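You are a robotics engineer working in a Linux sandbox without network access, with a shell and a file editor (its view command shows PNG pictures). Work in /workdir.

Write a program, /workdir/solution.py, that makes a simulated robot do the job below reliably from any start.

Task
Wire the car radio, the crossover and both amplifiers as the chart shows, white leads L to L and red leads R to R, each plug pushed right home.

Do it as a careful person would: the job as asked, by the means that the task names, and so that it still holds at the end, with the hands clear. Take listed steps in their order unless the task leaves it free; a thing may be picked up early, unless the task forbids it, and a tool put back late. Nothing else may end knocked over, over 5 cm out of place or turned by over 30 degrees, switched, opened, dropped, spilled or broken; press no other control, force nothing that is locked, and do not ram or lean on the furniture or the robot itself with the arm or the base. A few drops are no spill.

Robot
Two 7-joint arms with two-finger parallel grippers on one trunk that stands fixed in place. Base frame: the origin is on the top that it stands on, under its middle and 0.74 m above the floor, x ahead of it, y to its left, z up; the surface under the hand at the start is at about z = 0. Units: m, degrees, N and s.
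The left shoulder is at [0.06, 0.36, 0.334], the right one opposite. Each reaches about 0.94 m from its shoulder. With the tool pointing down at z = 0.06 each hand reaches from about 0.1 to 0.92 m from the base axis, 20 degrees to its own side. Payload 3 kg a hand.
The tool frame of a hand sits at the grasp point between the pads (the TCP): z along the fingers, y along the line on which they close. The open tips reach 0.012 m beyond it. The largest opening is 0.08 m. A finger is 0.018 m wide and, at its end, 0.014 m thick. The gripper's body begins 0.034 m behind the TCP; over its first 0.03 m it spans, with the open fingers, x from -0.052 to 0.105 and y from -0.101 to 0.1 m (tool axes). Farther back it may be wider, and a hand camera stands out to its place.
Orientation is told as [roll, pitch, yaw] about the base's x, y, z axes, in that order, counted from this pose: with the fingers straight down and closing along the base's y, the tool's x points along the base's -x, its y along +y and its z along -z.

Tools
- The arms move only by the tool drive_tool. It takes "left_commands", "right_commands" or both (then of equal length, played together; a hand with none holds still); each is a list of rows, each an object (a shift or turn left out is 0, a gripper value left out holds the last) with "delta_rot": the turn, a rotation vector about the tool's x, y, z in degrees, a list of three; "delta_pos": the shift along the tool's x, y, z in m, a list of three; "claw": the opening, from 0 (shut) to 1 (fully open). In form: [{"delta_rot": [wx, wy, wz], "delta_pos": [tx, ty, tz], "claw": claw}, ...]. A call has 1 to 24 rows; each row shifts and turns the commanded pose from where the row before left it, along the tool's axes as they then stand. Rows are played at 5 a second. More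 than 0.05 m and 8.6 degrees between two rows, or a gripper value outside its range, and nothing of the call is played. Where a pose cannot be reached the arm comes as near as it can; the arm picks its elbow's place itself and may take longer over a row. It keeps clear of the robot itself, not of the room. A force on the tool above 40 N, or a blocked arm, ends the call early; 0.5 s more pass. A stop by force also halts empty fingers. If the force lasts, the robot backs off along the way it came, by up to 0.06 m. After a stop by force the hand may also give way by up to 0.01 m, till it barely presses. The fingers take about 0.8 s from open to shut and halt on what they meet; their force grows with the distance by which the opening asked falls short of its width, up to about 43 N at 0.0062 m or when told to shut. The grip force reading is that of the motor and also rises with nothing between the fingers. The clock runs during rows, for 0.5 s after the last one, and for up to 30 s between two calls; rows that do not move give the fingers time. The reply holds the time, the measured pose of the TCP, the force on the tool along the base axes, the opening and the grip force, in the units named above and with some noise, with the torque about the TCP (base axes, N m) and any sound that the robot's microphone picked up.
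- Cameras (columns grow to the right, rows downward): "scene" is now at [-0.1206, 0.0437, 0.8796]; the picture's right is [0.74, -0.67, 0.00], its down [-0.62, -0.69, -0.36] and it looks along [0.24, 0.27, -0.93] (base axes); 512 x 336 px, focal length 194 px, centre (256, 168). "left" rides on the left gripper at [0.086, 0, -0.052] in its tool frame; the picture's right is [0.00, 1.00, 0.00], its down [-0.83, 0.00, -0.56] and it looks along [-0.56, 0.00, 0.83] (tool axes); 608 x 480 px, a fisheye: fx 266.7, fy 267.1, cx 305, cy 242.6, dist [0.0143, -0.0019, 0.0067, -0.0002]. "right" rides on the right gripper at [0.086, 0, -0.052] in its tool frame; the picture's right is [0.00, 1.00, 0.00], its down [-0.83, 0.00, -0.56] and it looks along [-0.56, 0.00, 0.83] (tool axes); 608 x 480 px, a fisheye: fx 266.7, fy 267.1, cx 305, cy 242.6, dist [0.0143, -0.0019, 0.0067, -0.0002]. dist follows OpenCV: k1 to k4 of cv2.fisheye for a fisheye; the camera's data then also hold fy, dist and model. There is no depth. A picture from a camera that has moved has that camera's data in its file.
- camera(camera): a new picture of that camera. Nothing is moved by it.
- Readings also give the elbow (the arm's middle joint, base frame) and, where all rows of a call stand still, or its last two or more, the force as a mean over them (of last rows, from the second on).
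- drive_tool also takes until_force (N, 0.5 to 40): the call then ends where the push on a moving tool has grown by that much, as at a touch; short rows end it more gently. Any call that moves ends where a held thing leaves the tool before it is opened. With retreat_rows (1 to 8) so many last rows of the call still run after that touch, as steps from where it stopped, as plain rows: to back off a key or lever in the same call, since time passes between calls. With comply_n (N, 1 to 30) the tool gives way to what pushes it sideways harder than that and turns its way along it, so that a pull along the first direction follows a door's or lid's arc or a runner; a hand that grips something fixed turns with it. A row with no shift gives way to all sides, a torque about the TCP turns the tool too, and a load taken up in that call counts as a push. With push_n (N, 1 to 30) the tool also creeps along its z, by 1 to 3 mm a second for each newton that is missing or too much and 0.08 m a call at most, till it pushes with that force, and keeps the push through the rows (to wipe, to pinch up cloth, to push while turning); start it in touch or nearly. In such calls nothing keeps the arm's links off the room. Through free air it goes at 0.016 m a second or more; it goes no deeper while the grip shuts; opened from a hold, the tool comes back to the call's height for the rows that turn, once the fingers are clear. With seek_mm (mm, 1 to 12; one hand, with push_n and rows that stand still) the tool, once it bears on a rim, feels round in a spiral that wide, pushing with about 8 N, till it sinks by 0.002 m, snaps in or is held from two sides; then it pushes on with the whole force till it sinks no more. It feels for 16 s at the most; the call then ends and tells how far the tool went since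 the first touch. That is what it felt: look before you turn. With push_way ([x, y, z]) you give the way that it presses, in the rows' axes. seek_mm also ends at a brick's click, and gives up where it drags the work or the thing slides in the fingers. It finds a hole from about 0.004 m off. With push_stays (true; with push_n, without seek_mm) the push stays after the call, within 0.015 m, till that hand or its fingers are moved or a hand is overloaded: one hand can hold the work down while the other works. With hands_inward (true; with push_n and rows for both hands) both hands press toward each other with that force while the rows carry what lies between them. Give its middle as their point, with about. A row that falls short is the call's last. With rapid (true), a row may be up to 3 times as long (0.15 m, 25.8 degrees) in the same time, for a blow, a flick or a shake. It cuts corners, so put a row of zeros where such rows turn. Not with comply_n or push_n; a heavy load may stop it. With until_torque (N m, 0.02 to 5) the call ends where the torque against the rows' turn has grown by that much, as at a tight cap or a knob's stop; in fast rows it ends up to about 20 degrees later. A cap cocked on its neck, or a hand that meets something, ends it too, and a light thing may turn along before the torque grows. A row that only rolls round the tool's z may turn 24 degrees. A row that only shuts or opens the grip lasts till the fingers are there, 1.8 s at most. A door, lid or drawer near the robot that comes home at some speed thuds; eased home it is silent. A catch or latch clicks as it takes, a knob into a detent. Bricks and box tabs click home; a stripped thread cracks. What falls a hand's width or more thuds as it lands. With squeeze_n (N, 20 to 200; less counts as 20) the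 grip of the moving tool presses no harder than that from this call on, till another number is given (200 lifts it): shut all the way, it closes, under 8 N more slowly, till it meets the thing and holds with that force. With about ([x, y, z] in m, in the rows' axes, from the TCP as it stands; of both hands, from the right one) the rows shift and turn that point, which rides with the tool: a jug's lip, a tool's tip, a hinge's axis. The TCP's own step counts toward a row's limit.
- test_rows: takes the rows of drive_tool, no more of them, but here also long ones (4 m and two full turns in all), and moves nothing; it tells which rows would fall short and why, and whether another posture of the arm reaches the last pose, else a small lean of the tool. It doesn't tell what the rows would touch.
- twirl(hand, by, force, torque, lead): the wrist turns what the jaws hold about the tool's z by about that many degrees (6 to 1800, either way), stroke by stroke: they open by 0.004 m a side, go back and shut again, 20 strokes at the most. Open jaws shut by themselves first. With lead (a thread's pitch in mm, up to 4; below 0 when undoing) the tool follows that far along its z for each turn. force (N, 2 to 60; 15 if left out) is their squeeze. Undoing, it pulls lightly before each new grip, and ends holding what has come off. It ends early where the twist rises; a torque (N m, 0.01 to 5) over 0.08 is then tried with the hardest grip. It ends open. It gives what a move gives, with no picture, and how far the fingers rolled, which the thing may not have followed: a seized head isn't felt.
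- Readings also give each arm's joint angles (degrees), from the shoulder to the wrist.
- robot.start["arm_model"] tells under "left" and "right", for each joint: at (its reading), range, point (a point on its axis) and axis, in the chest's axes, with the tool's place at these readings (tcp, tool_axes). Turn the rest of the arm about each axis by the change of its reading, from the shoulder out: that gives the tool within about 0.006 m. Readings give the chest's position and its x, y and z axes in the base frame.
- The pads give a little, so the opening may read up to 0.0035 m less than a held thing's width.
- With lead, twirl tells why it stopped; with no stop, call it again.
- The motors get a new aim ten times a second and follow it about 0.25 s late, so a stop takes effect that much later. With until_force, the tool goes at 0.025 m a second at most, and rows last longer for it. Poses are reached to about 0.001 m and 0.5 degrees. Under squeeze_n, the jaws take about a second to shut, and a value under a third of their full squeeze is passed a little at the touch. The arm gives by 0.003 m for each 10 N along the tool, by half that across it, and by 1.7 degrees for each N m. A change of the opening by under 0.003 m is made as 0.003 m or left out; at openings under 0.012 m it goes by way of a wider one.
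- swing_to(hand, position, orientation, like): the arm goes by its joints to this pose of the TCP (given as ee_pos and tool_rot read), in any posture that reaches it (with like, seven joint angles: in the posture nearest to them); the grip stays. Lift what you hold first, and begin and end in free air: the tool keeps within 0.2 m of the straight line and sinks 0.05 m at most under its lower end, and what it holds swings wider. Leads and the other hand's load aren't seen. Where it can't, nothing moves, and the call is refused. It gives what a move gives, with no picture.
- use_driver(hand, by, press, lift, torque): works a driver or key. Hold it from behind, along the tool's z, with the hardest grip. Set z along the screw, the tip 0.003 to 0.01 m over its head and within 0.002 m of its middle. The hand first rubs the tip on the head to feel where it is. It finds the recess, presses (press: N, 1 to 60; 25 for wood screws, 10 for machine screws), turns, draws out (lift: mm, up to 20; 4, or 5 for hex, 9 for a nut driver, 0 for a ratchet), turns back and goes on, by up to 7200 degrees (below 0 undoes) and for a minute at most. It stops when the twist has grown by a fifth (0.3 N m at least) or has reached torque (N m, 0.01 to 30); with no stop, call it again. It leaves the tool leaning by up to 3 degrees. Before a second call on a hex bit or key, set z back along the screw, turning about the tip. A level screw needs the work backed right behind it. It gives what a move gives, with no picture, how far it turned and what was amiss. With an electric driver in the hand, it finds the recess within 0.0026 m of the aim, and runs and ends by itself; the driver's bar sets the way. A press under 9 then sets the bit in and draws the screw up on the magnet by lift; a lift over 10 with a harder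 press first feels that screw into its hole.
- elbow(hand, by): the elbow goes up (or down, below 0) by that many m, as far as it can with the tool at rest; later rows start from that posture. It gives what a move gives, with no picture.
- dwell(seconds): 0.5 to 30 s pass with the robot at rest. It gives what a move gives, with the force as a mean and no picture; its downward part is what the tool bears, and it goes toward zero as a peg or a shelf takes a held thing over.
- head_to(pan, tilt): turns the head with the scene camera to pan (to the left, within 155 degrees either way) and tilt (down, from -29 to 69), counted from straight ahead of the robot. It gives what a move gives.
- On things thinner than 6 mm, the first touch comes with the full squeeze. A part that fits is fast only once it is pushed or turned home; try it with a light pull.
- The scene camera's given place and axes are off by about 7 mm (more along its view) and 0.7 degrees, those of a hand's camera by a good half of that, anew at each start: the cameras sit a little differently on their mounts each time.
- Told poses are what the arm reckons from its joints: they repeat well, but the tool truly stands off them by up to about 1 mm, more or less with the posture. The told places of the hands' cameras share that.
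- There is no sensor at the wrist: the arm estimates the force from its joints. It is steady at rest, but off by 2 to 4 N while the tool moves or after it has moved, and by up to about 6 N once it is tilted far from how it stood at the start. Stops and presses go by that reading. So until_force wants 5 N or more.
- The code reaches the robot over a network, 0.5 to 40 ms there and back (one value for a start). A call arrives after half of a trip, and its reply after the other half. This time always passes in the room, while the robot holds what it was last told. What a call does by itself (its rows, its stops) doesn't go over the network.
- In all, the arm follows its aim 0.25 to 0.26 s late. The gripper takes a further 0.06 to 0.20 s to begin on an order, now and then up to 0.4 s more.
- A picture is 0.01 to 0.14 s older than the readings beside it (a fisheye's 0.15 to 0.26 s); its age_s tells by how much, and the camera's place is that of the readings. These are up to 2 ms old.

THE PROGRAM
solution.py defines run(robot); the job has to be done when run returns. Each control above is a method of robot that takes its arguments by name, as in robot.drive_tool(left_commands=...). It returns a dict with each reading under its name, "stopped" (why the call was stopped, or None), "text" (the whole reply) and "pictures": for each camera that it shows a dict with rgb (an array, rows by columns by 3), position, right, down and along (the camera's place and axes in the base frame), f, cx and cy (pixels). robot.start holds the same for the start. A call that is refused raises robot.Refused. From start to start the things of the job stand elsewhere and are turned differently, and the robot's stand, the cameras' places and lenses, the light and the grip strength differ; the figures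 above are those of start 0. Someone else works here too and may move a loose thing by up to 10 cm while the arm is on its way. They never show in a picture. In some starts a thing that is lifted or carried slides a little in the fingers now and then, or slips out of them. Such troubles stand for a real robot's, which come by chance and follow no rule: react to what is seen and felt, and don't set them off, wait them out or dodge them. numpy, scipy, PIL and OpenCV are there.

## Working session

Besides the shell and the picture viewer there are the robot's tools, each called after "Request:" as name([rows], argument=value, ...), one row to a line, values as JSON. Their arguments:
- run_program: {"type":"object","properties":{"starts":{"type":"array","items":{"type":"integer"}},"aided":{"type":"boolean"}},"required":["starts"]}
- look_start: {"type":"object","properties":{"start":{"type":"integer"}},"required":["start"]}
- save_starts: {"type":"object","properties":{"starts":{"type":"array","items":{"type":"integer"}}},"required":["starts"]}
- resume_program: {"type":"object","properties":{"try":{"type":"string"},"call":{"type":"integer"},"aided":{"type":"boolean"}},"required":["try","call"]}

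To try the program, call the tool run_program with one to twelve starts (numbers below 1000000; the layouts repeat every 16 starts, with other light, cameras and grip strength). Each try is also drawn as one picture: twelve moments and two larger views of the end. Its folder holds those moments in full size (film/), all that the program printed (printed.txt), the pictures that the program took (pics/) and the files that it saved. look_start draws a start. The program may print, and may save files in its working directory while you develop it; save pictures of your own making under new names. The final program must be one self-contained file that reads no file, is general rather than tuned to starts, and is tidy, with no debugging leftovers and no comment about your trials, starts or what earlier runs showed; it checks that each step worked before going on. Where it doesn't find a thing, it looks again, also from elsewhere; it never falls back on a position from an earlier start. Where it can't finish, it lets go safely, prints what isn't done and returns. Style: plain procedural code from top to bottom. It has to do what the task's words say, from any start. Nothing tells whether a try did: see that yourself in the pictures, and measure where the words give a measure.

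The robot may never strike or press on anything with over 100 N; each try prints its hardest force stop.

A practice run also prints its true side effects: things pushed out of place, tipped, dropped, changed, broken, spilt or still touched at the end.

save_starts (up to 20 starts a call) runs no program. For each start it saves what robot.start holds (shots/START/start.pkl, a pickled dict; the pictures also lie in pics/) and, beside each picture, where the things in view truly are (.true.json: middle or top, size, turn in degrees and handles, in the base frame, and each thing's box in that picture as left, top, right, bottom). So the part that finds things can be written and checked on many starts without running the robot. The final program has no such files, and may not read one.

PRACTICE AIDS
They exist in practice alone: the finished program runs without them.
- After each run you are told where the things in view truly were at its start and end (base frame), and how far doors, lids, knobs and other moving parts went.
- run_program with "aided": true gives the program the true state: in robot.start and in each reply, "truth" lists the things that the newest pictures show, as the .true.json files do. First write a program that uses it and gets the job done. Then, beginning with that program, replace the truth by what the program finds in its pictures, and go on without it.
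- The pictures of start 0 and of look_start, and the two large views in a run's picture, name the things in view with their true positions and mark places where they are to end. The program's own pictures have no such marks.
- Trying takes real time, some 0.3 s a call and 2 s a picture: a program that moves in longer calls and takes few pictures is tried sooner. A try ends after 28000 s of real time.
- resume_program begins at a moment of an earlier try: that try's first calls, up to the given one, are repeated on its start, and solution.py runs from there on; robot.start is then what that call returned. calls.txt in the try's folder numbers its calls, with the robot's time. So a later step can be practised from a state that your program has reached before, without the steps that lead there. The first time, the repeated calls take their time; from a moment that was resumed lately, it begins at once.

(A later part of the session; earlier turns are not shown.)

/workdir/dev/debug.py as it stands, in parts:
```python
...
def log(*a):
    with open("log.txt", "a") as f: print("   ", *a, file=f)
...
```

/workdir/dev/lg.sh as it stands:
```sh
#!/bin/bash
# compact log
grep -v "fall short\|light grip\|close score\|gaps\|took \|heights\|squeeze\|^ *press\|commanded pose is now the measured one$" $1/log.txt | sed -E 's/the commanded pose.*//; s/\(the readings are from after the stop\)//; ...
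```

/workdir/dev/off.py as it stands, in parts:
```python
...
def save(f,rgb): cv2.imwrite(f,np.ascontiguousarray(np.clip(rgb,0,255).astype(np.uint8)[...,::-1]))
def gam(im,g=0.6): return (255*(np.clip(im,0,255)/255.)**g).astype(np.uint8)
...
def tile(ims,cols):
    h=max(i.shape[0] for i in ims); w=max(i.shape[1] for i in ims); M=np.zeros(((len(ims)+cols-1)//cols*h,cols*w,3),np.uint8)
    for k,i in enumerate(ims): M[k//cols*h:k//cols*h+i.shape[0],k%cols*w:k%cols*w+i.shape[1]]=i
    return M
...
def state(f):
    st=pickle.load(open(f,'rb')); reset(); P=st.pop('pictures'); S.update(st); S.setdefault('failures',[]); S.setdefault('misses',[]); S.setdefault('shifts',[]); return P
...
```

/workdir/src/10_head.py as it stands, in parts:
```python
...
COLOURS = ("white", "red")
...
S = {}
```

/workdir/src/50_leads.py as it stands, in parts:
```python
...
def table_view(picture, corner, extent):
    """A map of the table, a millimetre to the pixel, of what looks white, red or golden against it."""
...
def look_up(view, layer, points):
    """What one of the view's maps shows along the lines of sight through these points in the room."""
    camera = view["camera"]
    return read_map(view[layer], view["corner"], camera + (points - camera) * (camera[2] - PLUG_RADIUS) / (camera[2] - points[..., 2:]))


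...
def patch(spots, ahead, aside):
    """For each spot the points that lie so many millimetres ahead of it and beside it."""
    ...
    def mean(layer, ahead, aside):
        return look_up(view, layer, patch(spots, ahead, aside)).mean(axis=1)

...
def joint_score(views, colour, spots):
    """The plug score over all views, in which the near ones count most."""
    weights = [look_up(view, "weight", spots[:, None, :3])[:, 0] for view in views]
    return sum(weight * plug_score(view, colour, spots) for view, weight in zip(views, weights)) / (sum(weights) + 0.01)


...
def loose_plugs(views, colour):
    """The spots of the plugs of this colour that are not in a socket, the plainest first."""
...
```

```bash
cd /workdir && grep -A400 '^64 t=' runs/025_start26/log.txt | grep -v "fall short\|light grip\|close score\|heights" | cut -c1-175 | sed -E 's/  +/ /g' | head -70
```

```text
64 t=3416 c=2053 in=10 left cord b0.15 [0.326, 0.148, 0.033, -198.2] [0.0, 0.0, 0.0, 0.0] cost 8.0 shift treble/red [0.22, -0.15, -258.2] | w11/193 w12/193 w11/256 r15/124 r67
 took cord moved by [ 0.2 0.5 0. -10. ] 0.0029
 carry ended stopped in row 2 (left hand): the force on the tool changed by as much as was asked; the commanded pose now lies on the row's line, as far along as the tool go
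 ! call 2062 t=3432.9 drive_tool heard pop
 gaps trew:-0.8 higw:-0.2 basw:1.5 loww:-0.8 lowr:-0.8 basr:1.5 radw:1.0 inw:2.5 radr:1.2 inr:NONE
65 t=3463 c=2081 in=9 left plug b0.00 [0.36, 0.135, 0.015, 3.0] [-0.004, 0.0, 0.0, 2.5] cost 1.1 PLUG in/red [0.36, 0.14, -0.1] | w10/194 w12/194 w11/256 r13/126 r71/8 r80/8
 took plug moved by [2.7 1.4 0. 1.2] 0.0104
 push -17.4:0 -15.7:-1 -13.8:1 -12.6:4 -11.7:7 -10.2:9 -9.4:13 -5.3:8* -4.8:11*
 gaps trew:-1.2 higw:-0.8 basw:1.8 loww:-0.8 lowr:-1.0 basr:0.8 radw:1.2 inw:2.8 radr:1.8 inr:-1.0
66 t=3518 c=2123 in=10 right cord b0.05 [0.254, 0.268, 0.012, 106.2] [0.0, 195.0, 0.0, 0.0] cost 9.5 shift high/red [0.24, 0.16, 136.2] | w9/193 w13/193 w12/254 r14/125 r67/52
 no grip [-0.0002 0.0006 0.003 ] 0.0166
 gaps trew:-0.2 higw:0.2 basw:1.8 loww:0.2 lowr:-0.2 basr:1.2 radw:1.5 inw:3.0 radr:1.8 inr:-0.5
67 t=3560 c=2148 in=10 right cord b0.11 [0.272, 0.185, 0.012, 116.2] [0.0, 0.0, 0.0, 0.0] cost 7.8 shift treble/red [0.21, 0.06, 116.2] | w10/193 w12/193 w11/255 r15/124 r69/7
 no grip [0.0003 0.0001 0.0026] 0.0162
 gaps trew:-0.2 higw:0.5 basw:1.8 loww:0.2 lowr:0.2 basr:1.2 radw:1.5 inw:3.0 radr:1.5 inr:0.2
68 t=3594 c=2170 in=10 right cord b0.11 [0.327, 0.298, 0.03, 149.2] [0.0, -30.0, 0.0, 0.0] cost 11.2 shift high/red [0.2, 0.2, 239.2] | w12/192 w13/192 w10/256 r15/124 r73/66 
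 took cord moved by [0. 1. 0. 5.] 0.0022
 ! call 2178 t=3609.3 drive_tool heard pop
 carry ended stopped in row 2 (right hand): the force on the tool changed by as much as was asked; the commanded pose now lies on the row's line, as far along as the tool g
 gaps trew:-0.2 higw:-0.2 basw:2.0 loww:0.2 lowr:0.0 basr:1.2 radw:1.5 inw:3.0 radr:NONE inr:-0.5
69 t=3637 c=2196 in=9 right plug b0.00 [0.369, 0.292, 0.016, -6.0] [0.0, 0.0, 0.0, 5.0] cost 1.3 PLUG radio/red [0.36, 0.3, 0.04] | w10/195 w12/195 w14/252 r15/124 r64/15 r80/
 press -10.4:3 -9.4:3 -8.1:4 -7.8:7 -7.5:10 -7.2:14 -7.2:17 -7.3:18 -7.1:22
 levelled at 0.0191 0.0097 36.2
 took plug moved by [2.7 0.7 0. 4.2] 0.0097
 push -13.6:0 -11.5:-1 -10.2:0 -10.1:4 -10.2:8 -10.1:12
 ! call 2232 t=3684.9 drive_tool stopped in row 3 (right hand): the held thing left the tool; the commanded pose is now the measured one
 seek None [10.9 -3.2 -2.3] the held thing left the tool; the comma
 push -3.0:0 -0.9:0 1.2:1
 gaps trew:0.0 higw:-0.2 basw:2.3 loww:0.5 lowr:0.0 basr:2.0 radw:1.5 inw:3.0 inr:0.0 radr:NONE
70 t=3712 c=2254 in=9 right plug b0.00 [0.374, 0.288, 0.016, -7.8] [0.0, 0.0, -9.0, 2.5] cost 0.9 PLUG radio/red [0.36, 0.3, 0.04] | w10/192 w12/192 w11/256 r15/124 r74/5 r80/
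 press -7.9:3 -6.7:5 -5.8:6 -5.7:10 -5.7:12 -5.6:15 -5.2:19 -3.9:20
 levelled at 0.0158 0.0104 36.0
 took plug moved by [2.4 0.4 0. 1.8] 0.0104
 push -16.4:0 -14.4:0 -12.5:0 -11.0:2 -9.9:4 -9.5:7 -8.4:8 -7.5:11 -3.1:5* -3.0:9* -3.0:14*
 gaps trew:0.0 higw:0.2 basw:2.0 loww:0.5 lowr:0.0 basr:1.8 radw:1.5 inw:3.3 inr:0.0 radr:-0.8
71 t=3782 c=2309 in=10 right plug b0.00 [0.259, 0.272, 0.014, 94.8] [0.0, 0.0, 0.0, 0.0] cost 9.4 shift high/red [0.26, 0.11, 4.8] | w12/190 w14/190 w11/253 r15/124 r75/44 r80
 no grip [0.0009 0.0015 0.002 ] 0.0036
 gaps trew:-0.2 higw:-0.2 basw:2.3 loww:0.2 lowr:0.0 basr:1.5 radw:1.2 inw:3.3 inr:-0.8 radr:-0.5
72 t=3814 c=2331 in=10 right plug b0.00 [0.264, 0.255, 0.015, 108.0] [0.0, 180.0, -12.0, 0.0] cost 11.3 shift high/red [0.26, 0.12, 108.0] | w10/193 w12/193 w11/256 r15/124 r7
 no grip [0.0001 0.0007 0.0018] 0.0029
 gaps trew:0.0 higw:0.0 basw:1.8 loww:0.2 lowr:0.0 basr:1.5 radw:1.8 inw:3.5 inr:-0.2 radr:-0.5
73 t=3852 c=2354 in=10 right cord b0.04 [0.267, 0.296, 0.012, 225.8] [0.0, 0.0, 0.0, 0.0] cost 10.2 shift high/red [0.26, 0.16, 225.8] | w11/193 w13/193 w10/256 r15/144 r72/87
 no grip [0.0001 0.0001 0.0035] 0.0158
 gaps trew:-0.2 higw:0.0 basw:1.8 loww:0.2 lowr:0.0 basr:1.5 radw:1.5 inw:3.0 inr:-0.2 radr:-1.0
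74 t=3889 c=2377 in=10 right cord b0.06 [0.283, 0.303, 0.012, 29.0] [0.0, 195.0, 0.0, 0.0] cost 10.9 shift high/red [0.25, 0.17, 59.0] | w10/193 w12/193 w11/255 r15/144 r73/86
 no grip [-0.0004 0.0004 0.0025] 0.0162
 gaps trew:-0.5 higw:-0.2 basw:1.5 loww:0.2 lowr:-0.2 basr:0.8 radw:2.0 inw:3.0 inr:-0.2 radr:-0.8
75 t=3920 c=2399 in=10 right plug b0.00 [0.264, 0.257, 0.015, 129.8] [0.0, 200.0, -12.0, 0.0] cost 11.9 shift high/red [0.26, 0.12, 129.8] | w11/192 w13/192 w10/256 r14/145 r7
 no grip [-0.0007 0.0002 0.0003] 0.0036
 gaps trew:-0.2 higw:0.0 basw:2.0 loww:0.2 lowr:0.0 basr:0.8 radw:2.0 inw:3.0 inr:-0.2 radr:-0.5
76 t=3954 c=2421 in=10 right cord b0.06 [0.28, 0.303, 0.012, 198.2] [0.0, 0.0, 0.0, 0.0] cost 11.3 shift high/red [0.25, 0.18, 228.2] | w10/192 w13/192 w11/255 r15/144 r72/87 
 no grip [-0.0005 0.0011 0.0033] 0.0155
 gaps trew:-0.2 higw:0.0 basw:1.8 loww:0.5 lowr:0.0 basr:1.5 radw:1.8 inw:3.0 inr:0.0 radr:-0.8
77 t=3992 c=2445 in=10 right cord b0.04 [0.261, 0.294, 0.012, 242.0] [0.0, 15.0, 0.0, 0.0] cost 11.8 shift high/red [0.26, 0.16, 242.0] | w12/191 w13/191 w11/255 r15/144 r67/9
 no grip [-0.0008 0.0003 0.0032] 0.0155
 gaps trew:-0.2 higw:0.0 basw:1.5 loww:0.2 lowr:0.2 basr:1.0 radw:2.3 inw:3.0 inr:-0.2 radr:-0.5
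78 t=4033 c=2469 in=10 right cord b0.12 [0.306, 0.158, 0.03, 143.8] [0.0, 0.0, 0.0, 0.0] cost 10.2 shift high/red [0.23, -0.09, 83.8] | w10/195 w11/195 w10/257 r15/144 r65/94 
 took cord moved by [0.3 0.4 0. 5. ] 0.0029
 carry ended stopped in row 2 (right hand): the force on the tool changed by as much as was asked; the commanded pose now lies on the row's line, as far along as the tool g
 gaps trew:-0.2 higw:0.0 basw:2.0 loww:0.2 lowr:-0.2 basr:1.2 radw:2.0 inw:3.3 inr:3.0 radr:-0.5
79 t=4074 c=2494 in=10 right plug b0.00 [0.267, 0.256, 0.014, 115.2] [0.0, 180.0, 0.0, 0.0] cost 11.8 PLUG high/red [0.36, 0.06, 179.9] | w11/192 w12/192 w11/256 r15/144 r65/9
 no grip [-0.0006 0.0011 0.0015] 0.004
 gaps trew:0.0 higw:0.0 basw:2.0 loww:0.5 lowr:0.0 basr:1.5 radw:1.5 inw:3.0 inr:3.0 radr:-1.0
80 t=4110 c=2516 in=10 right cord b0.10 [0.288, 0.165, 0.029, 124.2] [0.0, 0.0, 0.0, 0.0] cost 10.5 shift high/red [0.21, -0.09, 64.2] | w11/190 w13/190 w12/254 r14/145 r65/94
 took cord moved by [ 1.7 1.1 0. 15. ] 0.0032
 ! call 2523 t=4134.5 drive_tool heard pop
 ! call 2524 t=4140.5 drive_tool heard pop
 gaps trew:-0.2 higw:-0.2 basw:2.0 loww:0.0 lowr:-0.2 basr:1.0 radw:2.0 inw:3.0 inr:NONE radr:NONE
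81 t=4163 c=2540 in=8 right plug b0.00 [0.176, -0.054, 0.014, 84.2] [-0.004, -10.0, 0.0, 0.0] cost 2.0 PLUG radio/red [0.36, 0.3, 0.04] | w12/190 w12/190 w10/256 r15/124 r8/20
 press -8.6:5 -8.0:7 -6.6:9 -6.0:13 -5.9:20
```

```bash
cd /workdir && cat dev/rounds.py | head -30; python3 dev/rounds.py runs/025_start26 0 1140 0.8 1 14 22 23 26
```

```text
import sys,cv2,numpy as np
# rounds.py dir y0 y1 scale cols rounds...
D,y0,y1,sc,cols=sys.argv[1],int(sys.argv[2]),int(sys.argv[3]),float(sys.argv[4]),int(sys.argv[5])
ims=[]
for r in sys.argv[6:]:
    im=cv2.imread(f'{D}/round{int(r):02d}.png')[:,y0:y1].copy()
    if y0>0: im[:24]=im[24:48]; cv2.putText(im,r,(5,20),0,0.7,(0,255,255),2)
    ims.append(cv2.resize(im,None,fx=sc,fy=sc,interpolation=cv2.INTER_AREA if sc<1 else cv2.INTER_CUBIC))
h,w=ims[0].shape[:2]; M=np.zeros(((len(ims)+cols-1)//cols*h,cols*w,3),np.uint8)
for k,i in enumerate(ims): M[k//cols*h:k//cols*h+h,k%cols*w:k%cols*w+w]=i
cv2.imwrite('tmp/a.png',M)
```

View /workdir/tmp/a.png

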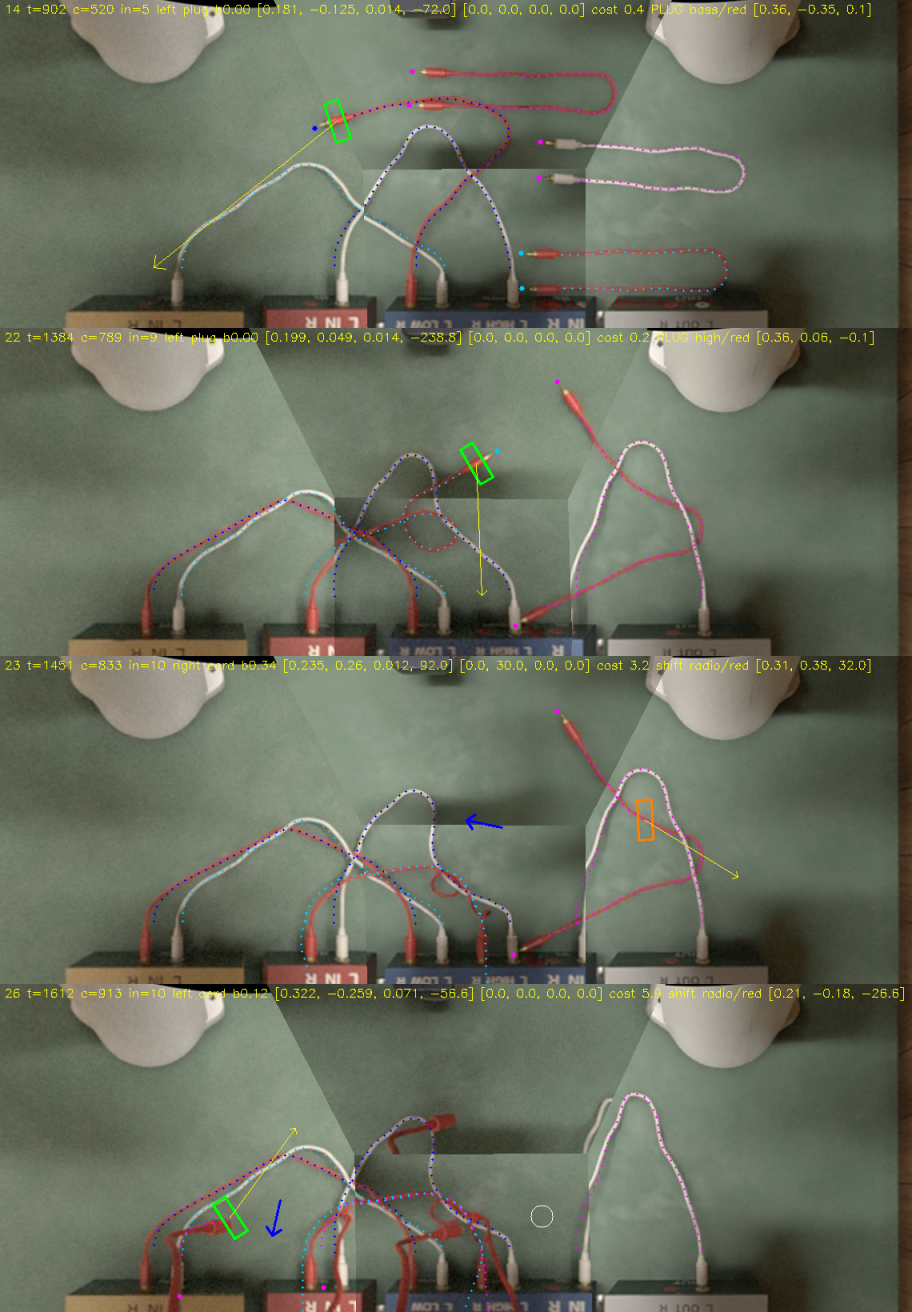

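```bash
cd /workdir && cat dev/sv.py; python3 dev/sv.py runs/025_start26/state26.pkl; grep -A32 '^23 t=' runs/025_start26/log.txt | cut -c1-330 | grep -v "gaps\|fall short"
```

```text
exec(open('dev/off.py').read())
# sv.py state.pkl... : the survey's raw pictures
ims=[]
for f in sys.argv[1:]:
    for p in state(f): ims.append(cv2.resize(gam(p['rgb'],0.7),None,fx=0.62,fy=0.62,interpolation=cv2.INTER_AREA))
save('tmp/a.png',tile(ims,4))
23 t=1451 c=833 in=10 right cord b0.34 [0.235, 0.26, 0.012, 92.0] [0.0, 30.0, 0.0, 0.0] cost 3.2 shift radio/red [0.31, 0.38, 32.0] | w16/193 w12/193 w8/255 r9/168 r80/133 r6/133
    close score 0.95
    took cord moved by [-2.6  1.4  0.   0. ] 0.0025
    carry ended stopped in row 5 (right hand): the force on the tool changed by as much as was asked; the commanded pose now lies on the row's line, as far along as the tool got [ 0.238  0.26   0.178 -0.2    0.2   91.7  ] 0.0029
24 t=1500 c=859 in=10 right cord b0.18 [0.219, 0.256, 0.014, 142.0] [0.0, 180.0, -12.0, 0.0] cost 3.1 shift in/red [0.15, 0.13, 172.0] | w15/194 w13/194 w10/254 r10/189 r80/131 r8/131
    close score 0.97
    took cord moved by [0.3 0.4 0.  5. ] 0.0029
    carry ended stopped in row 5 (right hand): the force on the tool changed by as much as was asked; the commanded pose now lies on the row's line, as far along as the tool got [  0.226   0.253   0.177  -0.2   -11.2   147.3  ] 0.0029
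25 t=1553 c=886 in=10 right cord b0.18 [0.219, 0.252, 0.012, 142.0] [0.0, 180.0, 0.0, 0.0] cost 4.1 shift in/red [0.15, 0.13, 172.0] | w16/192 w12/192 w11/251 r9/187 r80/132 r7/132
    close score 0.97
    took cord moved by [0.3 0.4 0.  0. ] 0.0029
    carry ended stopped in row 5 (right hand): the force on the tool changed by as much as was asked; the commanded pose now lies on the row's line, as far along as the tool got [  0.229   0.25    0.188  -0.5     1.2   141.9  ] 0.0029
26 t=1612 c=913 in=10 left cord b0.12 [0.322, -0.259, 0.071, -56.6] [0.0, 0.0, 0.0, 0.0] cost 5.9 shift radio/red [0.21, -0.18, -26.6] | w21/189 w13/189 w23/235 r11/128 r80/60 r80/60
    close score -0.00
    not in reach left [   0.246   -0.194    0.012    0.       0.    -243.8  ] [  0.34    0.24    0.021   0.      0.    -93.8  ]
    not in reach left [  0.261  -0.225   0.012   0.      0.    -72.8  ] [  0.155  -0.074   0.021   0.      0.    -72.8  ]
27 t=1651 c=938 in=10 left cord b0.23 [0.246, -0.189, 0.012, -85.8] [0.0, 0.0, 0.0, 0.0] cost 8.3 shift radio/red [0.22, 0.07, -145.8] | w15/194 w13/194 w11/253 r9/65 r80/41 r75/41
    close score 0.61
    no grip [-0.0002  0.0002  0.0035] 0.0158
28 t=1685 c=960 in=10 left plug b0.00 [0.303, 0.02, 0.033, -132.0] [0.0, 0.0, 0.0, 0.0] cost 8.0 shift radio/red [0.28, 0.06, -132.0] | w14/195 w12/195 w11/254 r9/130 r80/60 r80/60
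    close score 0.36
    no grip [ 0.     -0.      0.0001] 0.0054
29 t=1725 c=984 in=10 left cord b0.40 [0.338, -0.26, 0.035, -172.0] [0.0, 0.0, 0.0, 0.0] cost 4.9 shift radio/red [0.3, -0.25, -172.0] | w17/191 w13/191 w11/250 r10/57 r80/117 r22/57
    close score -0.00
```

View /workdir/tmp/a.png

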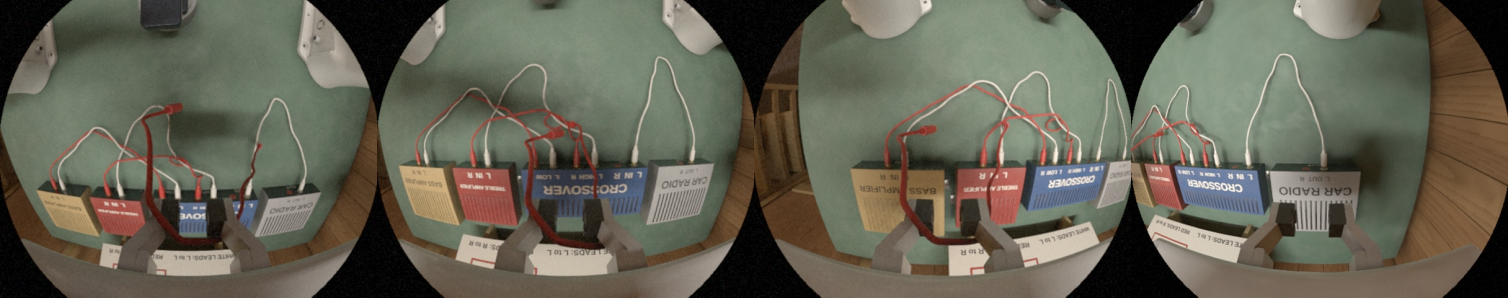

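```bash
cd /workdir && cat > tmp/v.py <<'E'
exec(open('dev/off.py').read())
ps=state('runs/025_start26/state26.pkl')
ims=[cv2.resize(gam(ps[k]['rgb'],0.55)[200:480,150:460],None,fx=2.2,fy=2.2,interpolation=cv2.INTER_CUBIC) for k in (0,2)]
save('tmp/a.png',tile(ims,2))
E
python3 tmp/v.py; cat dev/off.py | head -30
```

```text
import sys,glob,json,pickle,time,os
import numpy as np, cv2
os.chdir('/workdir')
for f in sorted(glob.glob('src/*.py')): exec(compile(open(f).read(),f,'exec'))
def raw(png):
    p=json.load(open(png[:-4]+'.json')); p['rgb']=cv2.imread(png)[...,::-1].copy(); return p
def pic(png): return prepared(raw(png),png[:-4].split('_')[-1])
def save(f,rgb): cv2.imwrite(f,np.ascontiguousarray(np.clip(rgb,0,255).astype(np.uint8)[...,::-1]))
def gam(im,g=0.6): return (255*(np.clip(im,0,255)/255.)**g).astype(np.uint8)
def reset(): S.clear(); S.update(mount={c:np.zeros(6) for c in ('left','right','scene')},units={},plugged={})
def tile(ims,cols):
    h=max(i.shape[0] for i in ims); w=max(i.shape[1] for i in ims); M=np.zeros(((len(ims)+cols-1)//cols*h,cols*w,3),np.uint8)
    for k,i in enumerate(ims): M[k//cols*h:k//cols*h+i.shape[0],k%cols*w:k%cols*w+i.shape[1]]=i
    return M
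DATA=sorted(glob.glob('runs/009_*')+glob.glob('runs/010_*'),key=lambda d:int(d.split('start')[1]))
CAL=pickle.load(open('tmp/cal.pkl','rb'))
def load(D):
    reset(); S['units'].update(CAL[D][0]); S['mount'].update(CAL[D][1])
    return [pic(f) for f in sorted(f for f in glob.glob(D+'/pics/*.png') if '/000' not in f)]
def state(f):
    st=pickle.load(open(f,'rb')); reset(); P=st.pop('pictures'); S.update(st); S.setdefault('failures',[]); S.setdefault('misses',[]); S.setdefault('shifts',[]); return P
def mosaic(P,rows=420,z=0.006):
    middle=S['units']['crossover'][1]
    grid=level_grid((0.03,middle-0.62),(rows,1140),0.001,z)
    nearest=np.argmin([np.linalg.norm(grid-p['position'],axis=-1) for p in P],axis=0)
    return gam(np.choose(nearest[...,None],[sample(p,grid) for p in P]),0.7).copy()
```

View /workdir/tmp/a.png

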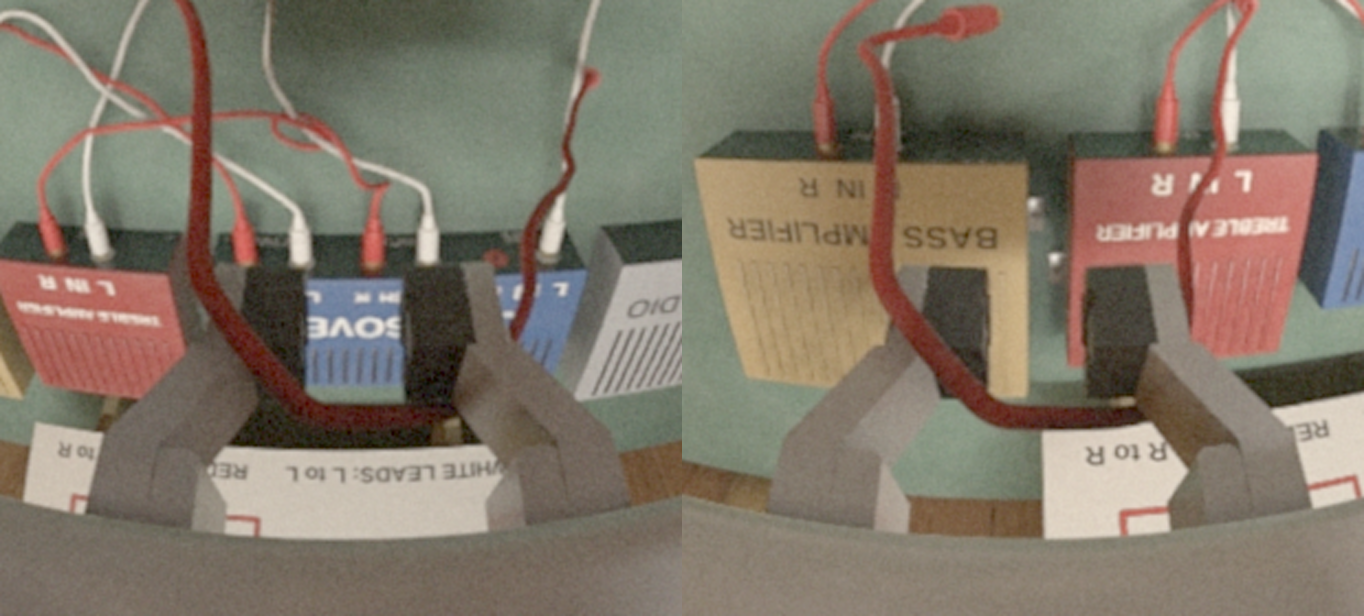

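```bash
cd /workdir && dev/lg.sh runs/025_start24 140 | sed -E 's/ t=[0-9]+//' | tail -52; ls runs/025_start24/film | head -20
```

```text
12 c399 in5 right cord b0.11 [0.263,0.134,0.012,109.918] [0,180,0,0] cost 2.6 shift high/white [0.25,0.16,109.92] | w10 w10 w8 r80 r13
13 c424 in5 right cord b0.15 [0.258,0.161,0.012,-0.2] cost 3.0 shift high/white [0.18,0.12,59.8] | w10 w11 w6 r80 r11 r5
14 c448 in5 right cord b0.08 [0.228,0.135,0.012,-22.082] cost 3.3 shift high/white [0.13,0.13,7.92] | w8 w8 w5 r80 r13 r4
 ! call 463.6 drive_tool heard thud
15 c473 in5 left plug [0.354,0.143,0.016,-37.2] [0,0,0,5] cost 0.4 PLUG high/white [0.36,0.29,0.08] | w12 w80 w7 r24 r12 r5
 levelled at 0.0188 0.0101 31.7
 ! call 489.3 drive_tool heard thud
 carry ended stopped in row 8 (left hand): the held thing left the tool;
16 c509 in5 left plug [0.277,0.01,0.014,-135] cost 3.6 PLUG high/white [0.36,0.29,0.08] | w9 w9 w6 r80 r5 r16
17 c553 in6 left cord b0.25 [0.375,-0.215,0.014,-1] [0,15,-9,0] cost 3.8 shift bass/red [0.37,-0.29,29] | w9 w28 w6 r80 r4 r14
18 c580 in6 right plug [0.209,0.183,0.013,61.8] [0,180,0,0] cost 0.5 PLUG high/red [0.36,0.26,180.08] | w10 w80 w6 r22 r4 r7
19 c618 in7 right plug [0.18,0.208,0.014,81.2] [0,200,0,0] cost 1.0 PLUG treble/red [0.36,0.04,179.92] | w9 w25 w5 r80 r6 r8
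 push -15.4:0 -14.0:1 -13.9:8 -13.8:11
 seek None [ 4.7 0.7 -6.5] it sank and bears again,or is held fro
 push -12.0:4 -11.9:9 -11.7:15 -11.7:18
 seek None [ 3.2 -0.6 5.3]
 push -13.4:5 -13.4:9 -13.6:14 -13.2:19
20 c676 in7 right plug [0.174,0.186,0.014,94.8] [0,180,0,0] cost 4.6 PLUG treble/red [0.36,0.04,179.92] | w9 w24 w6 r80 r6 r8
 levelled at 0.0169 0.0109 32.5
21 c725 in8 left cord b0.13 [0.159,0.663,0.012,-122] cost 2.6 shift radio/white [0.14,0.67,28] | w9 w24 w6 r29 r7 r7
22 c749 in8 left cord b0.08 [0.183,0.656,0.012,10.8] cost 2.2 shift radio/white [0.23,0.62,10.8] | w9 w24 w7 r37 r8 r9
23 c774 in8 left cord b0.14 [0.175,0.681,0.012,19] cost 3.0 shift radio/white [0.13,0.67,-11] | w8 w80 w6 r29 r8 r8
24 c799 in8 left cord b0.13 [0.153,0.643,0.013,17] cost 2.7 shift in/white [0.2,0.66,-13] | w8 w24 w4 r30 r8 r7
25 c824 in8 left cord b0.19 [0.138,0.671,0.012,-38.8] cost 2.8 shift in/white [0.12,0.66,-8.8] | w9 w25 w6 r36 r7 r8
 ! call 839.3 drive_tool right: row 3 (other arm short by 0.033 m and 2.0 degrees)
 ! swing_to refused it found no way there; nothing moved
26 c849 in8 left cord b0.07 [0.148,0.628,0.014,-123.8] [0,0,-9,0] cost 4.2 shift radio/white [0.17,0.68,-33.8] | w8 w80 w80 r31 r8 r9
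27 c876 in8 left cord b0.27 [0.264,-0.004,0.012,-241] cost 8.8 shift in/white [0.11,-0.17,-241] | w8 w25 w80 r37 r8 r6
 carry ended stopped in row 3 (left hand): changed by as much as was asked;
28 c908 in8 left cord b0.11 [0.251,0.125,0.027,-163] [0,-15,0,0] cost 8.1 shift in/white [0.12,-0.16,-73] | w13 w80 w80 r28 r10 r8
29 c931 in8 left plug [0.218,0.025,0.015,-119] [0,-20,12,0] cost 8.2 PLUG in/white [0.36,0.37,0.08] | w11 w80 w80 r29 r9 r9
30 c973 in9 right plug [0.188,0.273,0.016,172.8] [0,0,-9,-2.5] cost 8.6 shift radio/white [0.18,0.05,22.8] | w11 w80 w80 r31 r8 r6
31 c1000 in9 left plug [0.196,0.083,0.013,28.2] cost 4.0 PLUG radio/white [0.36,0.53,-0.08] | w11 w27 w30 r31 r8 r8
32 c1044 in10 left plug [0.219,-0.138,0.014,-181.2] cost 1.5 PLUG bass/red [0.36,-0.15,0.14] | w11 w80 w80 r30 r8 r9
33 c1089 in11 left plug [0.208,-0.299,0.039,-125.8] [-0.004,-10,-9,0] cost 1.9 PLUG low/red [0.36,0.17,0.08] | w12 w80 w80 r32 r9 r18
 ! call 1090.2 drive_tool left: row 22 (other arm short by 0.007 m and 0.0 degrees)
34 c1120 in11 left cord b0.08 [0.258,-0.255,0.012,-163.8] cost 2.0 shift low/red [0.32,-0.21,-163.8] | w12 w51 w80 r30 r9 r15
 not in reach left [ 0.209 -0.242 0.014 0. 0. -112.2 ] [0.363 0.174 0.038 0. 0. 0.078]
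 not in reach left [ 0.209 -0.242 0.014 0. 0. -272.2 ] [ 0.363 0.174 0.038 0. 0. -179.922]
35 c1152 in11 | w11 w80 w80 r31 r9 r12
 not in reach left [ 0.209 -0.242 0.014 0. 0. -112.2 ] [0.363 0.174 0.038 0. 0. 0.078]
 not in reach left [ 0.209 -0.242 0.014 0. 0. -272.2 ] [ 0.363 0.174 0.038 0. 0. -179.922]
36 c1171 in11 | w10 w24 w80 r29 r9 r12
 not in reach left [ 0.209 -0.243 0.013 0. 0. -114. ] [0.363 0.174 0.038 0. 0. 0.078]
 not in reach left [ 0.209 -0.243 0.014 0. 0. -274. ] [ 0.363 0.174 0.038 0. 0. -179.922]
37 c1191 in11 | w10 w80 w80 r28 r8 r12
 put right ('bass','red') False
 ! call 1196.0 drive_tool heard pop
38 c1218 in10 right plug [0.319,-0.158,0.015,-38.2] [0,20,-9,0] cost 1.6 PLUG bass/red [0.36,-0.15,0.14] | w11 w80 w80 r30 r8 r7
39 c1249 in10 left plug [0.199,-0.24,0.015,-120] [0,0,-9,0] cost 1.9 PLUG low/red [0.36,0.17,0.08] | w11 w80 w27 r31 r8 r6
40 c1291 in11 right plug [0.23,-0.007,0.014,138] [0,180,0,0] cost 0.3 PLUG bass/red [0.36,-0.15,180.14] | w13 w80 w80 r29 r8 r80
41 c1332 in12 | w11 w75 w80 r29 r8 r19
00_0s.png
01_47s.png
02_102s.png
03_220s.png
04_348s.png
05_561s.png
06_852s.png
07_1058s.png
08_1303s.png
09_1692s.png
10_2085s.png
11_2508s.png
```

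```bash
cd /workdir && python3 dev/rounds.py runs/025_start24 0 1140 0.66 2 1 17 21 25 27 29 31 36
```

```text
(no output)
```

View /workdir/tmp/a.png

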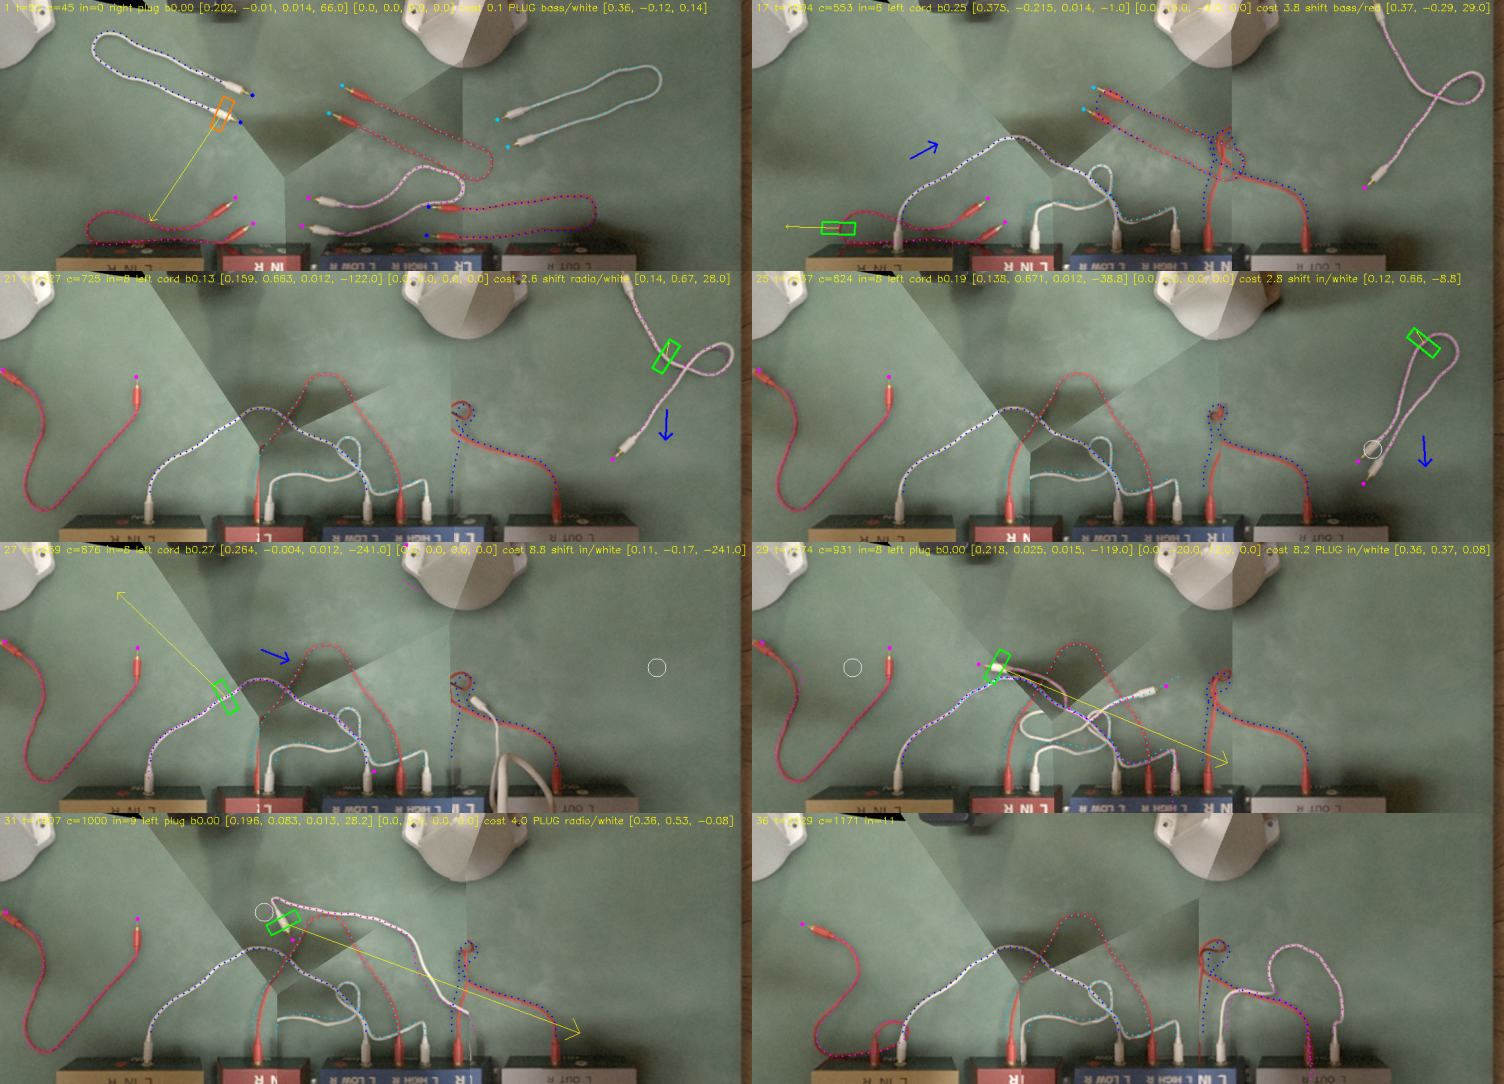

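```bash
cd /workdir && cat > tmp/gs.py <<'E'
import glob,re,numpy as np,collections
allv=[];
for d in sorted(glob.glob('runs/02[45]_*')):
    H=collections.defaultdict(list)
    for l in open(d+'/log.txt'):
        if l.strip().startswith('gaps'):
            for k,v in re.findall(r'(\w+):(\S+)',l): H[k].append(np.nan if v=='NONE' else float(v))
    out=[]
    for k,v in H.items():
        v=np.array(v)
        if d[-2:] not in ('26','21'): allv+=list(v)
        if np.isnan(v).any() or (v>=1.0).any(): out.append('%s n%d med%.1f hi%s none%d'%(k,len(v),np.nanmedian(v),[float(x) for x in v[v>=1.0][:7]],np.isnan(v).sum()))
    if d[-2:]!='26': print(d[5:],'; '.join(out))
a=np.array(allv); print(len(a),np.nanpercentile(a,[1,5,25,50,75,95,99]))
E
python3 tmp/gs.py
cat > tmp/ph.py <<'E'
exec(open('dev/off.py').read())
def views_of(P):
    middle=S['units']['crossover'][1]-0.06
    return [table_view(p,(0.03,middle-0.56),(0.4,1.14)) for p in P]
for a in sys.argv[1:]:
    d,r=a.split(':')
    P=state('runs/%s/state%02d.pkl'%(d,int(r))); V=views_of(P); out=[]
    for c in COLOURS:
        for s in loose_plugs(V,c):
            sc=joint_score(V,c,s[None])[0]
            w=[look_up(v,'weight',s[None,None,:3])[0,0] for v in V]
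            g=sum(wi*look_up(v,'gold',patch(s[None],(13.5,15.5,18,21),(-2.5,0,2.5))).mean() for v,wi in zip(V,w))/sum(w)
            if sc<0.9: out.append('%s(%.2f,%.2f,%.3f) s%.2f g%.2f'%(c[0],*s[:3],sc,g))
    print(a,' '.join(out),flush=True)
E
python3 tmp/ph.py 025_start26:{23,26,27,28,31,36,41,46,49,66,71,75} 025_start24:{15,16,19,27,28,29,30,31,33,34,35}
```

```text
024_start16 radr n4 med-0.2 hi[] none1
024_start17 higr n26 med-0.2 hi[] none1; trer n26 med-0.8 hi[] none1; radr n20 med0.2 hi[] none1; loww n24 med1.2 hi[2.8, 3.0, 2.3, 2.8, 3.0, 3.5, 3.5] none0; inr n14 med0.2 hi[] none1
024_start18 radr n7 med-0.8 hi[12.5, 5.8] none0
024_start19 radw n18 med-1.0 hi[14.5, 13.2] none0
024_start20 basr n18 med0.2 hi[1.0] none0; lowr n17 med0.0 hi[1.0] none0; loww n14 med0.5 hi[1.0, 1.5, 1.2] none0; higr n11 med0.8 hi[1.0, 1.0, 1.2] none0; radr n8 med0.7 hi[1.2, 1.2] none0
024_start21 trew n67 med-0.8 hi[3.5] none0; radw n64 med-0.2 hi[14.0, 14.5] none0; higr n58 med0.0 hi[3.3, 2.8, 1.8, 2.0, 2.0, 2.3, 2.0] none1; trer n58 med-0.2 hi[1.0, 1.0, 1.0, 1.0] none0; basw n49 med-0.2 hi[] none1; loww n49 med-0.2 hi[] none1; lowr n37 med-0.2 hi[] none1; basr n24 med-0.2 hi[] none3; inr n15 med0.2 hi[1.0] none0
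025_start22 radr n26 med1.5 hi[2.0, 1.5, 1.8, 1.8, 1.5, 1.5, 1.8] none0; inr n19 med-0.8 hi[] none1
025_start24 basw n40 med-0.8 hi[2.3, 2.0, 2.5, 2.0, 2.3, 2.5, 2.5] none0
025_start25 
025_start27 
025_start29 lowr n17 med-0.2 hi[1.0, 1.2] none0; radw n13 med0.5 hi[1.0] none0
1790 [-1.5   -1.2   -0.8   -0.5    0.     0.8    2.334]
025_start26:23 r(0.39,0.12,0.007) s0.85 g0.21
025_start26:26 r(0.39,-0.32,0.033) s0.51 g0.00 r(0.38,-0.14,0.062) s0.47 g0.00
025_start26:27 r(0.30,0.02,0.029) s0.46 g0.00 r(0.39,-0.32,0.031) s0.43 g0.00
025_start26:28 r(0.30,0.02,0.030) s0.48 g0.00 r(0.35,0.06,0.029) s0.44 g0.00
025_start26:31 r(0.30,0.03,0.032) s0.46 g0.00 r(0.35,0.06,0.029) s0.43 g0.00
025_start26:36 r(0.35,0.06,0.029) s0.41 g0.00 r(0.33,-0.04,0.032) s0.40 g0.00
025_start26:41 r(0.32,-0.04,0.031) s0.46 g0.00 r(0.35,0.06,0.029) s0.39 g0.00
025_start26:46 r(0.35,0.05,0.031) s0.43 g0.00 r(0.33,-0.03,0.031) s0.38 g0.00
025_start26:49 r(0.31,-0.05,0.030) s0.48 g0.00 r(0.35,-0.03,0.033) s0.47 g0.00 r(0.38,0.05,0.011) s0.45 g0.05
025_start26:66 r(0.26,0.22,0.011) s0.41 g0.00 r(0.34,0.30,0.030) s0.40 g0.00
025_start26:71 r(0.26,0.27,0.004) s0.60 g0.00 r(0.35,0.30,0.031) s0.41 g0.00
025_start26:75 r(0.26,0.26,0.003) s0.57 g0.00 r(0.35,0.30,0.030) s0.41 g0.00
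025_start24:15 w(0.35,0.14,0.012) s0.63 g0.12
025_start24:16 w(0.28,0.01,0.007) s0.79 g0.06
025_start24:19 
025_start24:27 w(0.06,0.27,0.029) s0.57 g0.00 w(0.35,0.21,0.033) s0.53 g0.00
025_start24:28 
025_start24:29 
025_start24:30 
025_start24:31 
025_start24:33 
025_start24:34 
025_start24:35 
```

```bash
cd /workdir && sed -i 's/if sc<0.9/if sc<0.7/; s/    print(a,/    if out: print(a,/' tmp/ph.py && A=$(for f in runs/024_start{16,17,18,19,20}/state*.pkl runs/025_start{22,25,27,29}/state*.pkl; do echo $f | sed -E 's/runs.(.*).state(..).pkl/\1:\2/'; done); echo $A | tr ' ' '\n' | awk 'NR%2' | xargs python3 tmp/ph.py > tmp/ph1.txt & 
cd /workdir; A=$(for f in runs/024_start{16,17,18,19,20}/state*.pkl runs/025_start{22,25,27,29}/state*.pkl; do echo $f | sed -E 's/runs.(.*).state(..).pkl/\1:\2/'; done); echo $A | tr ' ' '\n' | awk 'NR%2==0' | xargs python3 tmp/ph.py > tmp/ph2.txt; wait; cat tmp/ph1.txt tmp/ph2.txt | sort; grep -o "radr:[^ ]*" runs/025_start22/log.txt | cut -d: -f2 | xargs; grep -o "loww:[^ ]*" runs/024_start17/log.txt | cut -d: -f2 | xargs
```

```text
024_start16:06 w(0.30,-0.09,0.009) s0.68 g0.25 w(0.05,0.45,0.004) s0.51 g0.00
024_start16:07 w(0.30,-0.10,0.009) s0.64 g0.18 w(0.05,0.27,0.015) s0.58 g0.00
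024_start16:08 w(0.07,0.27,0.019) s0.58 g0.00 r(0.09,0.75,0.007) s0.49 g0.00 r(0.04,0.68,0.005) s0.47 g0.00
024_start16:09 w(0.30,-0.09,0.009) s0.67 g0.24 w(0.06,0.45,0.003) s0.50 g0.00 r(0.04,0.69,0.005) s0.48 g0.00 r(0.09,0.76,0.006) s0.46 g0.00
024_start16:10 w(0.31,-0.11,0.009) s0.63 g0.17 r(0.03,0.67,0.003) s0.49 g0.00 r(0.09,0.76,0.006) s0.44 g0.00
024_start16:11 w(0.07,0.27,0.021) s0.56 g0.00 r(0.04,0.68,0.006) s0.48 g0.00 r(0.09,0.76,0.007) s0.46 g0.00
024_start16:12 w(0.31,-0.11,0.010) s0.52 g0.17 r(0.04,0.68,0.005) s0.48 g0.00 r(0.09,0.76,0.003) s0.45 g0.00
024_start16:13 w(0.31,-0.11,0.011) s0.59 g0.16 r(0.03,0.67,0.004) s0.50 g0.00 r(0.09,0.75,0.006) s0.46 g0.00
024_start16:14 r(0.09,0.75,0.007) s0.48 g0.00 r(0.04,0.68,0.006) s0.48 g0.00
024_start16:15 r(0.04,0.68,0.006) s0.47 g0.00 r(0.09,0.75,0.005) s0.46 g0.00
024_start16:16 r(0.04,0.69,0.004) s0.48 g0.00 r(0.09,0.76,0.004) s0.45 g0.00
024_start16:17 r(0.03,0.67,0.006) s0.49 g0.00 r(0.09,0.76,0.005) s0.47 g0.00
024_start16:18 r(0.09,0.76,0.003) s0.52 g0.00 r(0.04,0.68,0.006) s0.49 g0.00
024_start16:19 r(0.03,0.67,0.003) s0.49 g0.00 r(0.09,0.76,0.005) s0.46 g0.00
024_start16:20 r(0.03,0.67,0.003) s0.50 g0.00 r(0.09,0.76,0.005) s0.47 g0.00
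024_start16:21 r(0.04,0.68,0.005) s0.50 g0.00 r(0.09,0.76,0.006) s0.49 g0.00
024_start16:22 r(0.04,0.67,0.007) s0.50 g0.00 r(0.09,0.75,0.006) s0.46 g0.00
024_start16:23 r(0.05,0.67,0.014) s0.68 g0.00 r(0.12,0.68,0.018) s0.51 g0.00
024_start16:24 r(0.28,0.69,0.015) s0.40 g0.00
024_start16:25 r(0.33,0.52,0.033) s0.38 g0.00
024_start16:26 r(0.33,0.53,0.033) s0.41 g0.00
024_start16:27 r(0.30,0.71,0.013) s0.63 g0.17 r(0.37,0.47,0.009) s0.58 g0.31
024_start17:12 r(0.33,-0.10,0.005) s0.70 g0.16 r(0.26,0.09,0.009) s0.68 g0.21
024_start17:16 w(0.18,0.02,0.009) s0.52 g0.03
024_start17:17 r(0.22,0.27,0.010) s0.65 g0.20 r(0.29,0.04,0.006) s0.62 g0.13 r(0.33,0.14,0.020) s0.54 g0.06 r(0.39,0.14,0.034) s0.42 g0.35
024_start17:18 r(0.39,-0.01,0.044) s0.52 g0.00
024_start17:19 r(0.39,-0.01,0.041) s0.51 g0.00
024_start17:20 r(0.37,0.20,0.009) s0.50 g0.04 r(0.39,-0.01,0.040) s0.50 g0.00
024_start17:21 r(0.39,-0.01,0.042) s0.51 g0.00
024_start17:22 r(0.39,0.03,0.043) s0.52 g0.00
024_start17:23 r(0.32,0.15,0.017) s0.70 g0.02 r(0.39,0.03,0.043) s0.53 g0.00
024_start17:24 r(0.40,0.09,0.033) s0.62 g0.16
024_start17:25 r(0.32,0.15,0.017) s0.69 g0.01 r(0.40,0.09,0.033) s0.63 g0.20
024_start17:26 r(0.32,0.15,0.017) s0.69 g0.01 r(0.39,0.07,0.043) s0.51 g0.00
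024_start17:27 r(0.39,0.08,0.037) s0.56 g0.00
024_start18:02 w(0.27,0.31,0.009) s0.56 g0.00
024_start18:03 w(0.07,0.27,0.013) s0.64 g0.00
024_start18:04 w(0.22,0.25,0.008) s0.67 g0.14
024_start18:05 w(0.22,0.25,0.009) s0.68 g0.19
024_start18:06 w(0.07,0.27,0.013) s0.63 g0.00
024_start19:04 r(0.39,0.12,0.007) s0.60 g0.08
024_start19:05 r(0.23,0.06,0.005) s0.65 g0.00
024_start19:06 r(0.39,0.12,0.008) s0.55 g0.09
024_start19:07 r(0.39,0.12,0.008) s0.59 g0.07
024_start19:08 r(0.39,0.12,0.006) s0.57 g0.06
024_start19:09 r(0.39,0.12,0.007) s0.57 g0.09
024_start19:10 r(0.26,0.16,0.005) s0.68 g0.00
024_start19:13 r(0.26,0.16,0.003) s0.69 g0.00
024_start19:14 r(0.39,0.11,0.006) s0.62 g0.07
024_start19:15 r(0.24,0.04,0.006) s0.69 g0.33
024_start20:03 w(0.28,0.05,0.007) s0.64 g0.11
024_start20:06 w(0.25,0.02,0.011) s0.57 g0.13
024_start20:07 w(0.25,0.02,0.011) s0.63 g0.12
025_start22:11 r(0.17,-0.11,0.005) s0.66 g0.11
025_start22:18 r(0.31,0.06,0.007) s0.59 g0.13
025_start22:19 r(0.31,0.05,0.009) s0.69 g0.09
025_start27:18 w(0.07,0.27,0.014) s0.35 g0.00
-0.8 -0.5 -0.8 -0.8 -0.5 -1.0 -0.8 -0.5 -0.8 -0.8 2.0 1.5 1.8 1.8 1.5 1.5 1.8 1.8 1.5 2.0 1.8 1.5 1.8 2.0 1.8 0.0
0.5 -1.2 -1.0 -1.2 -0.8 2.8 3.0 2.3 2.8 3.0 3.5 3.5 4.5 5.0 5.0 5.8 0.8 0.5 1.5 0.8 0.8 1.0 -0.2 0.5
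```

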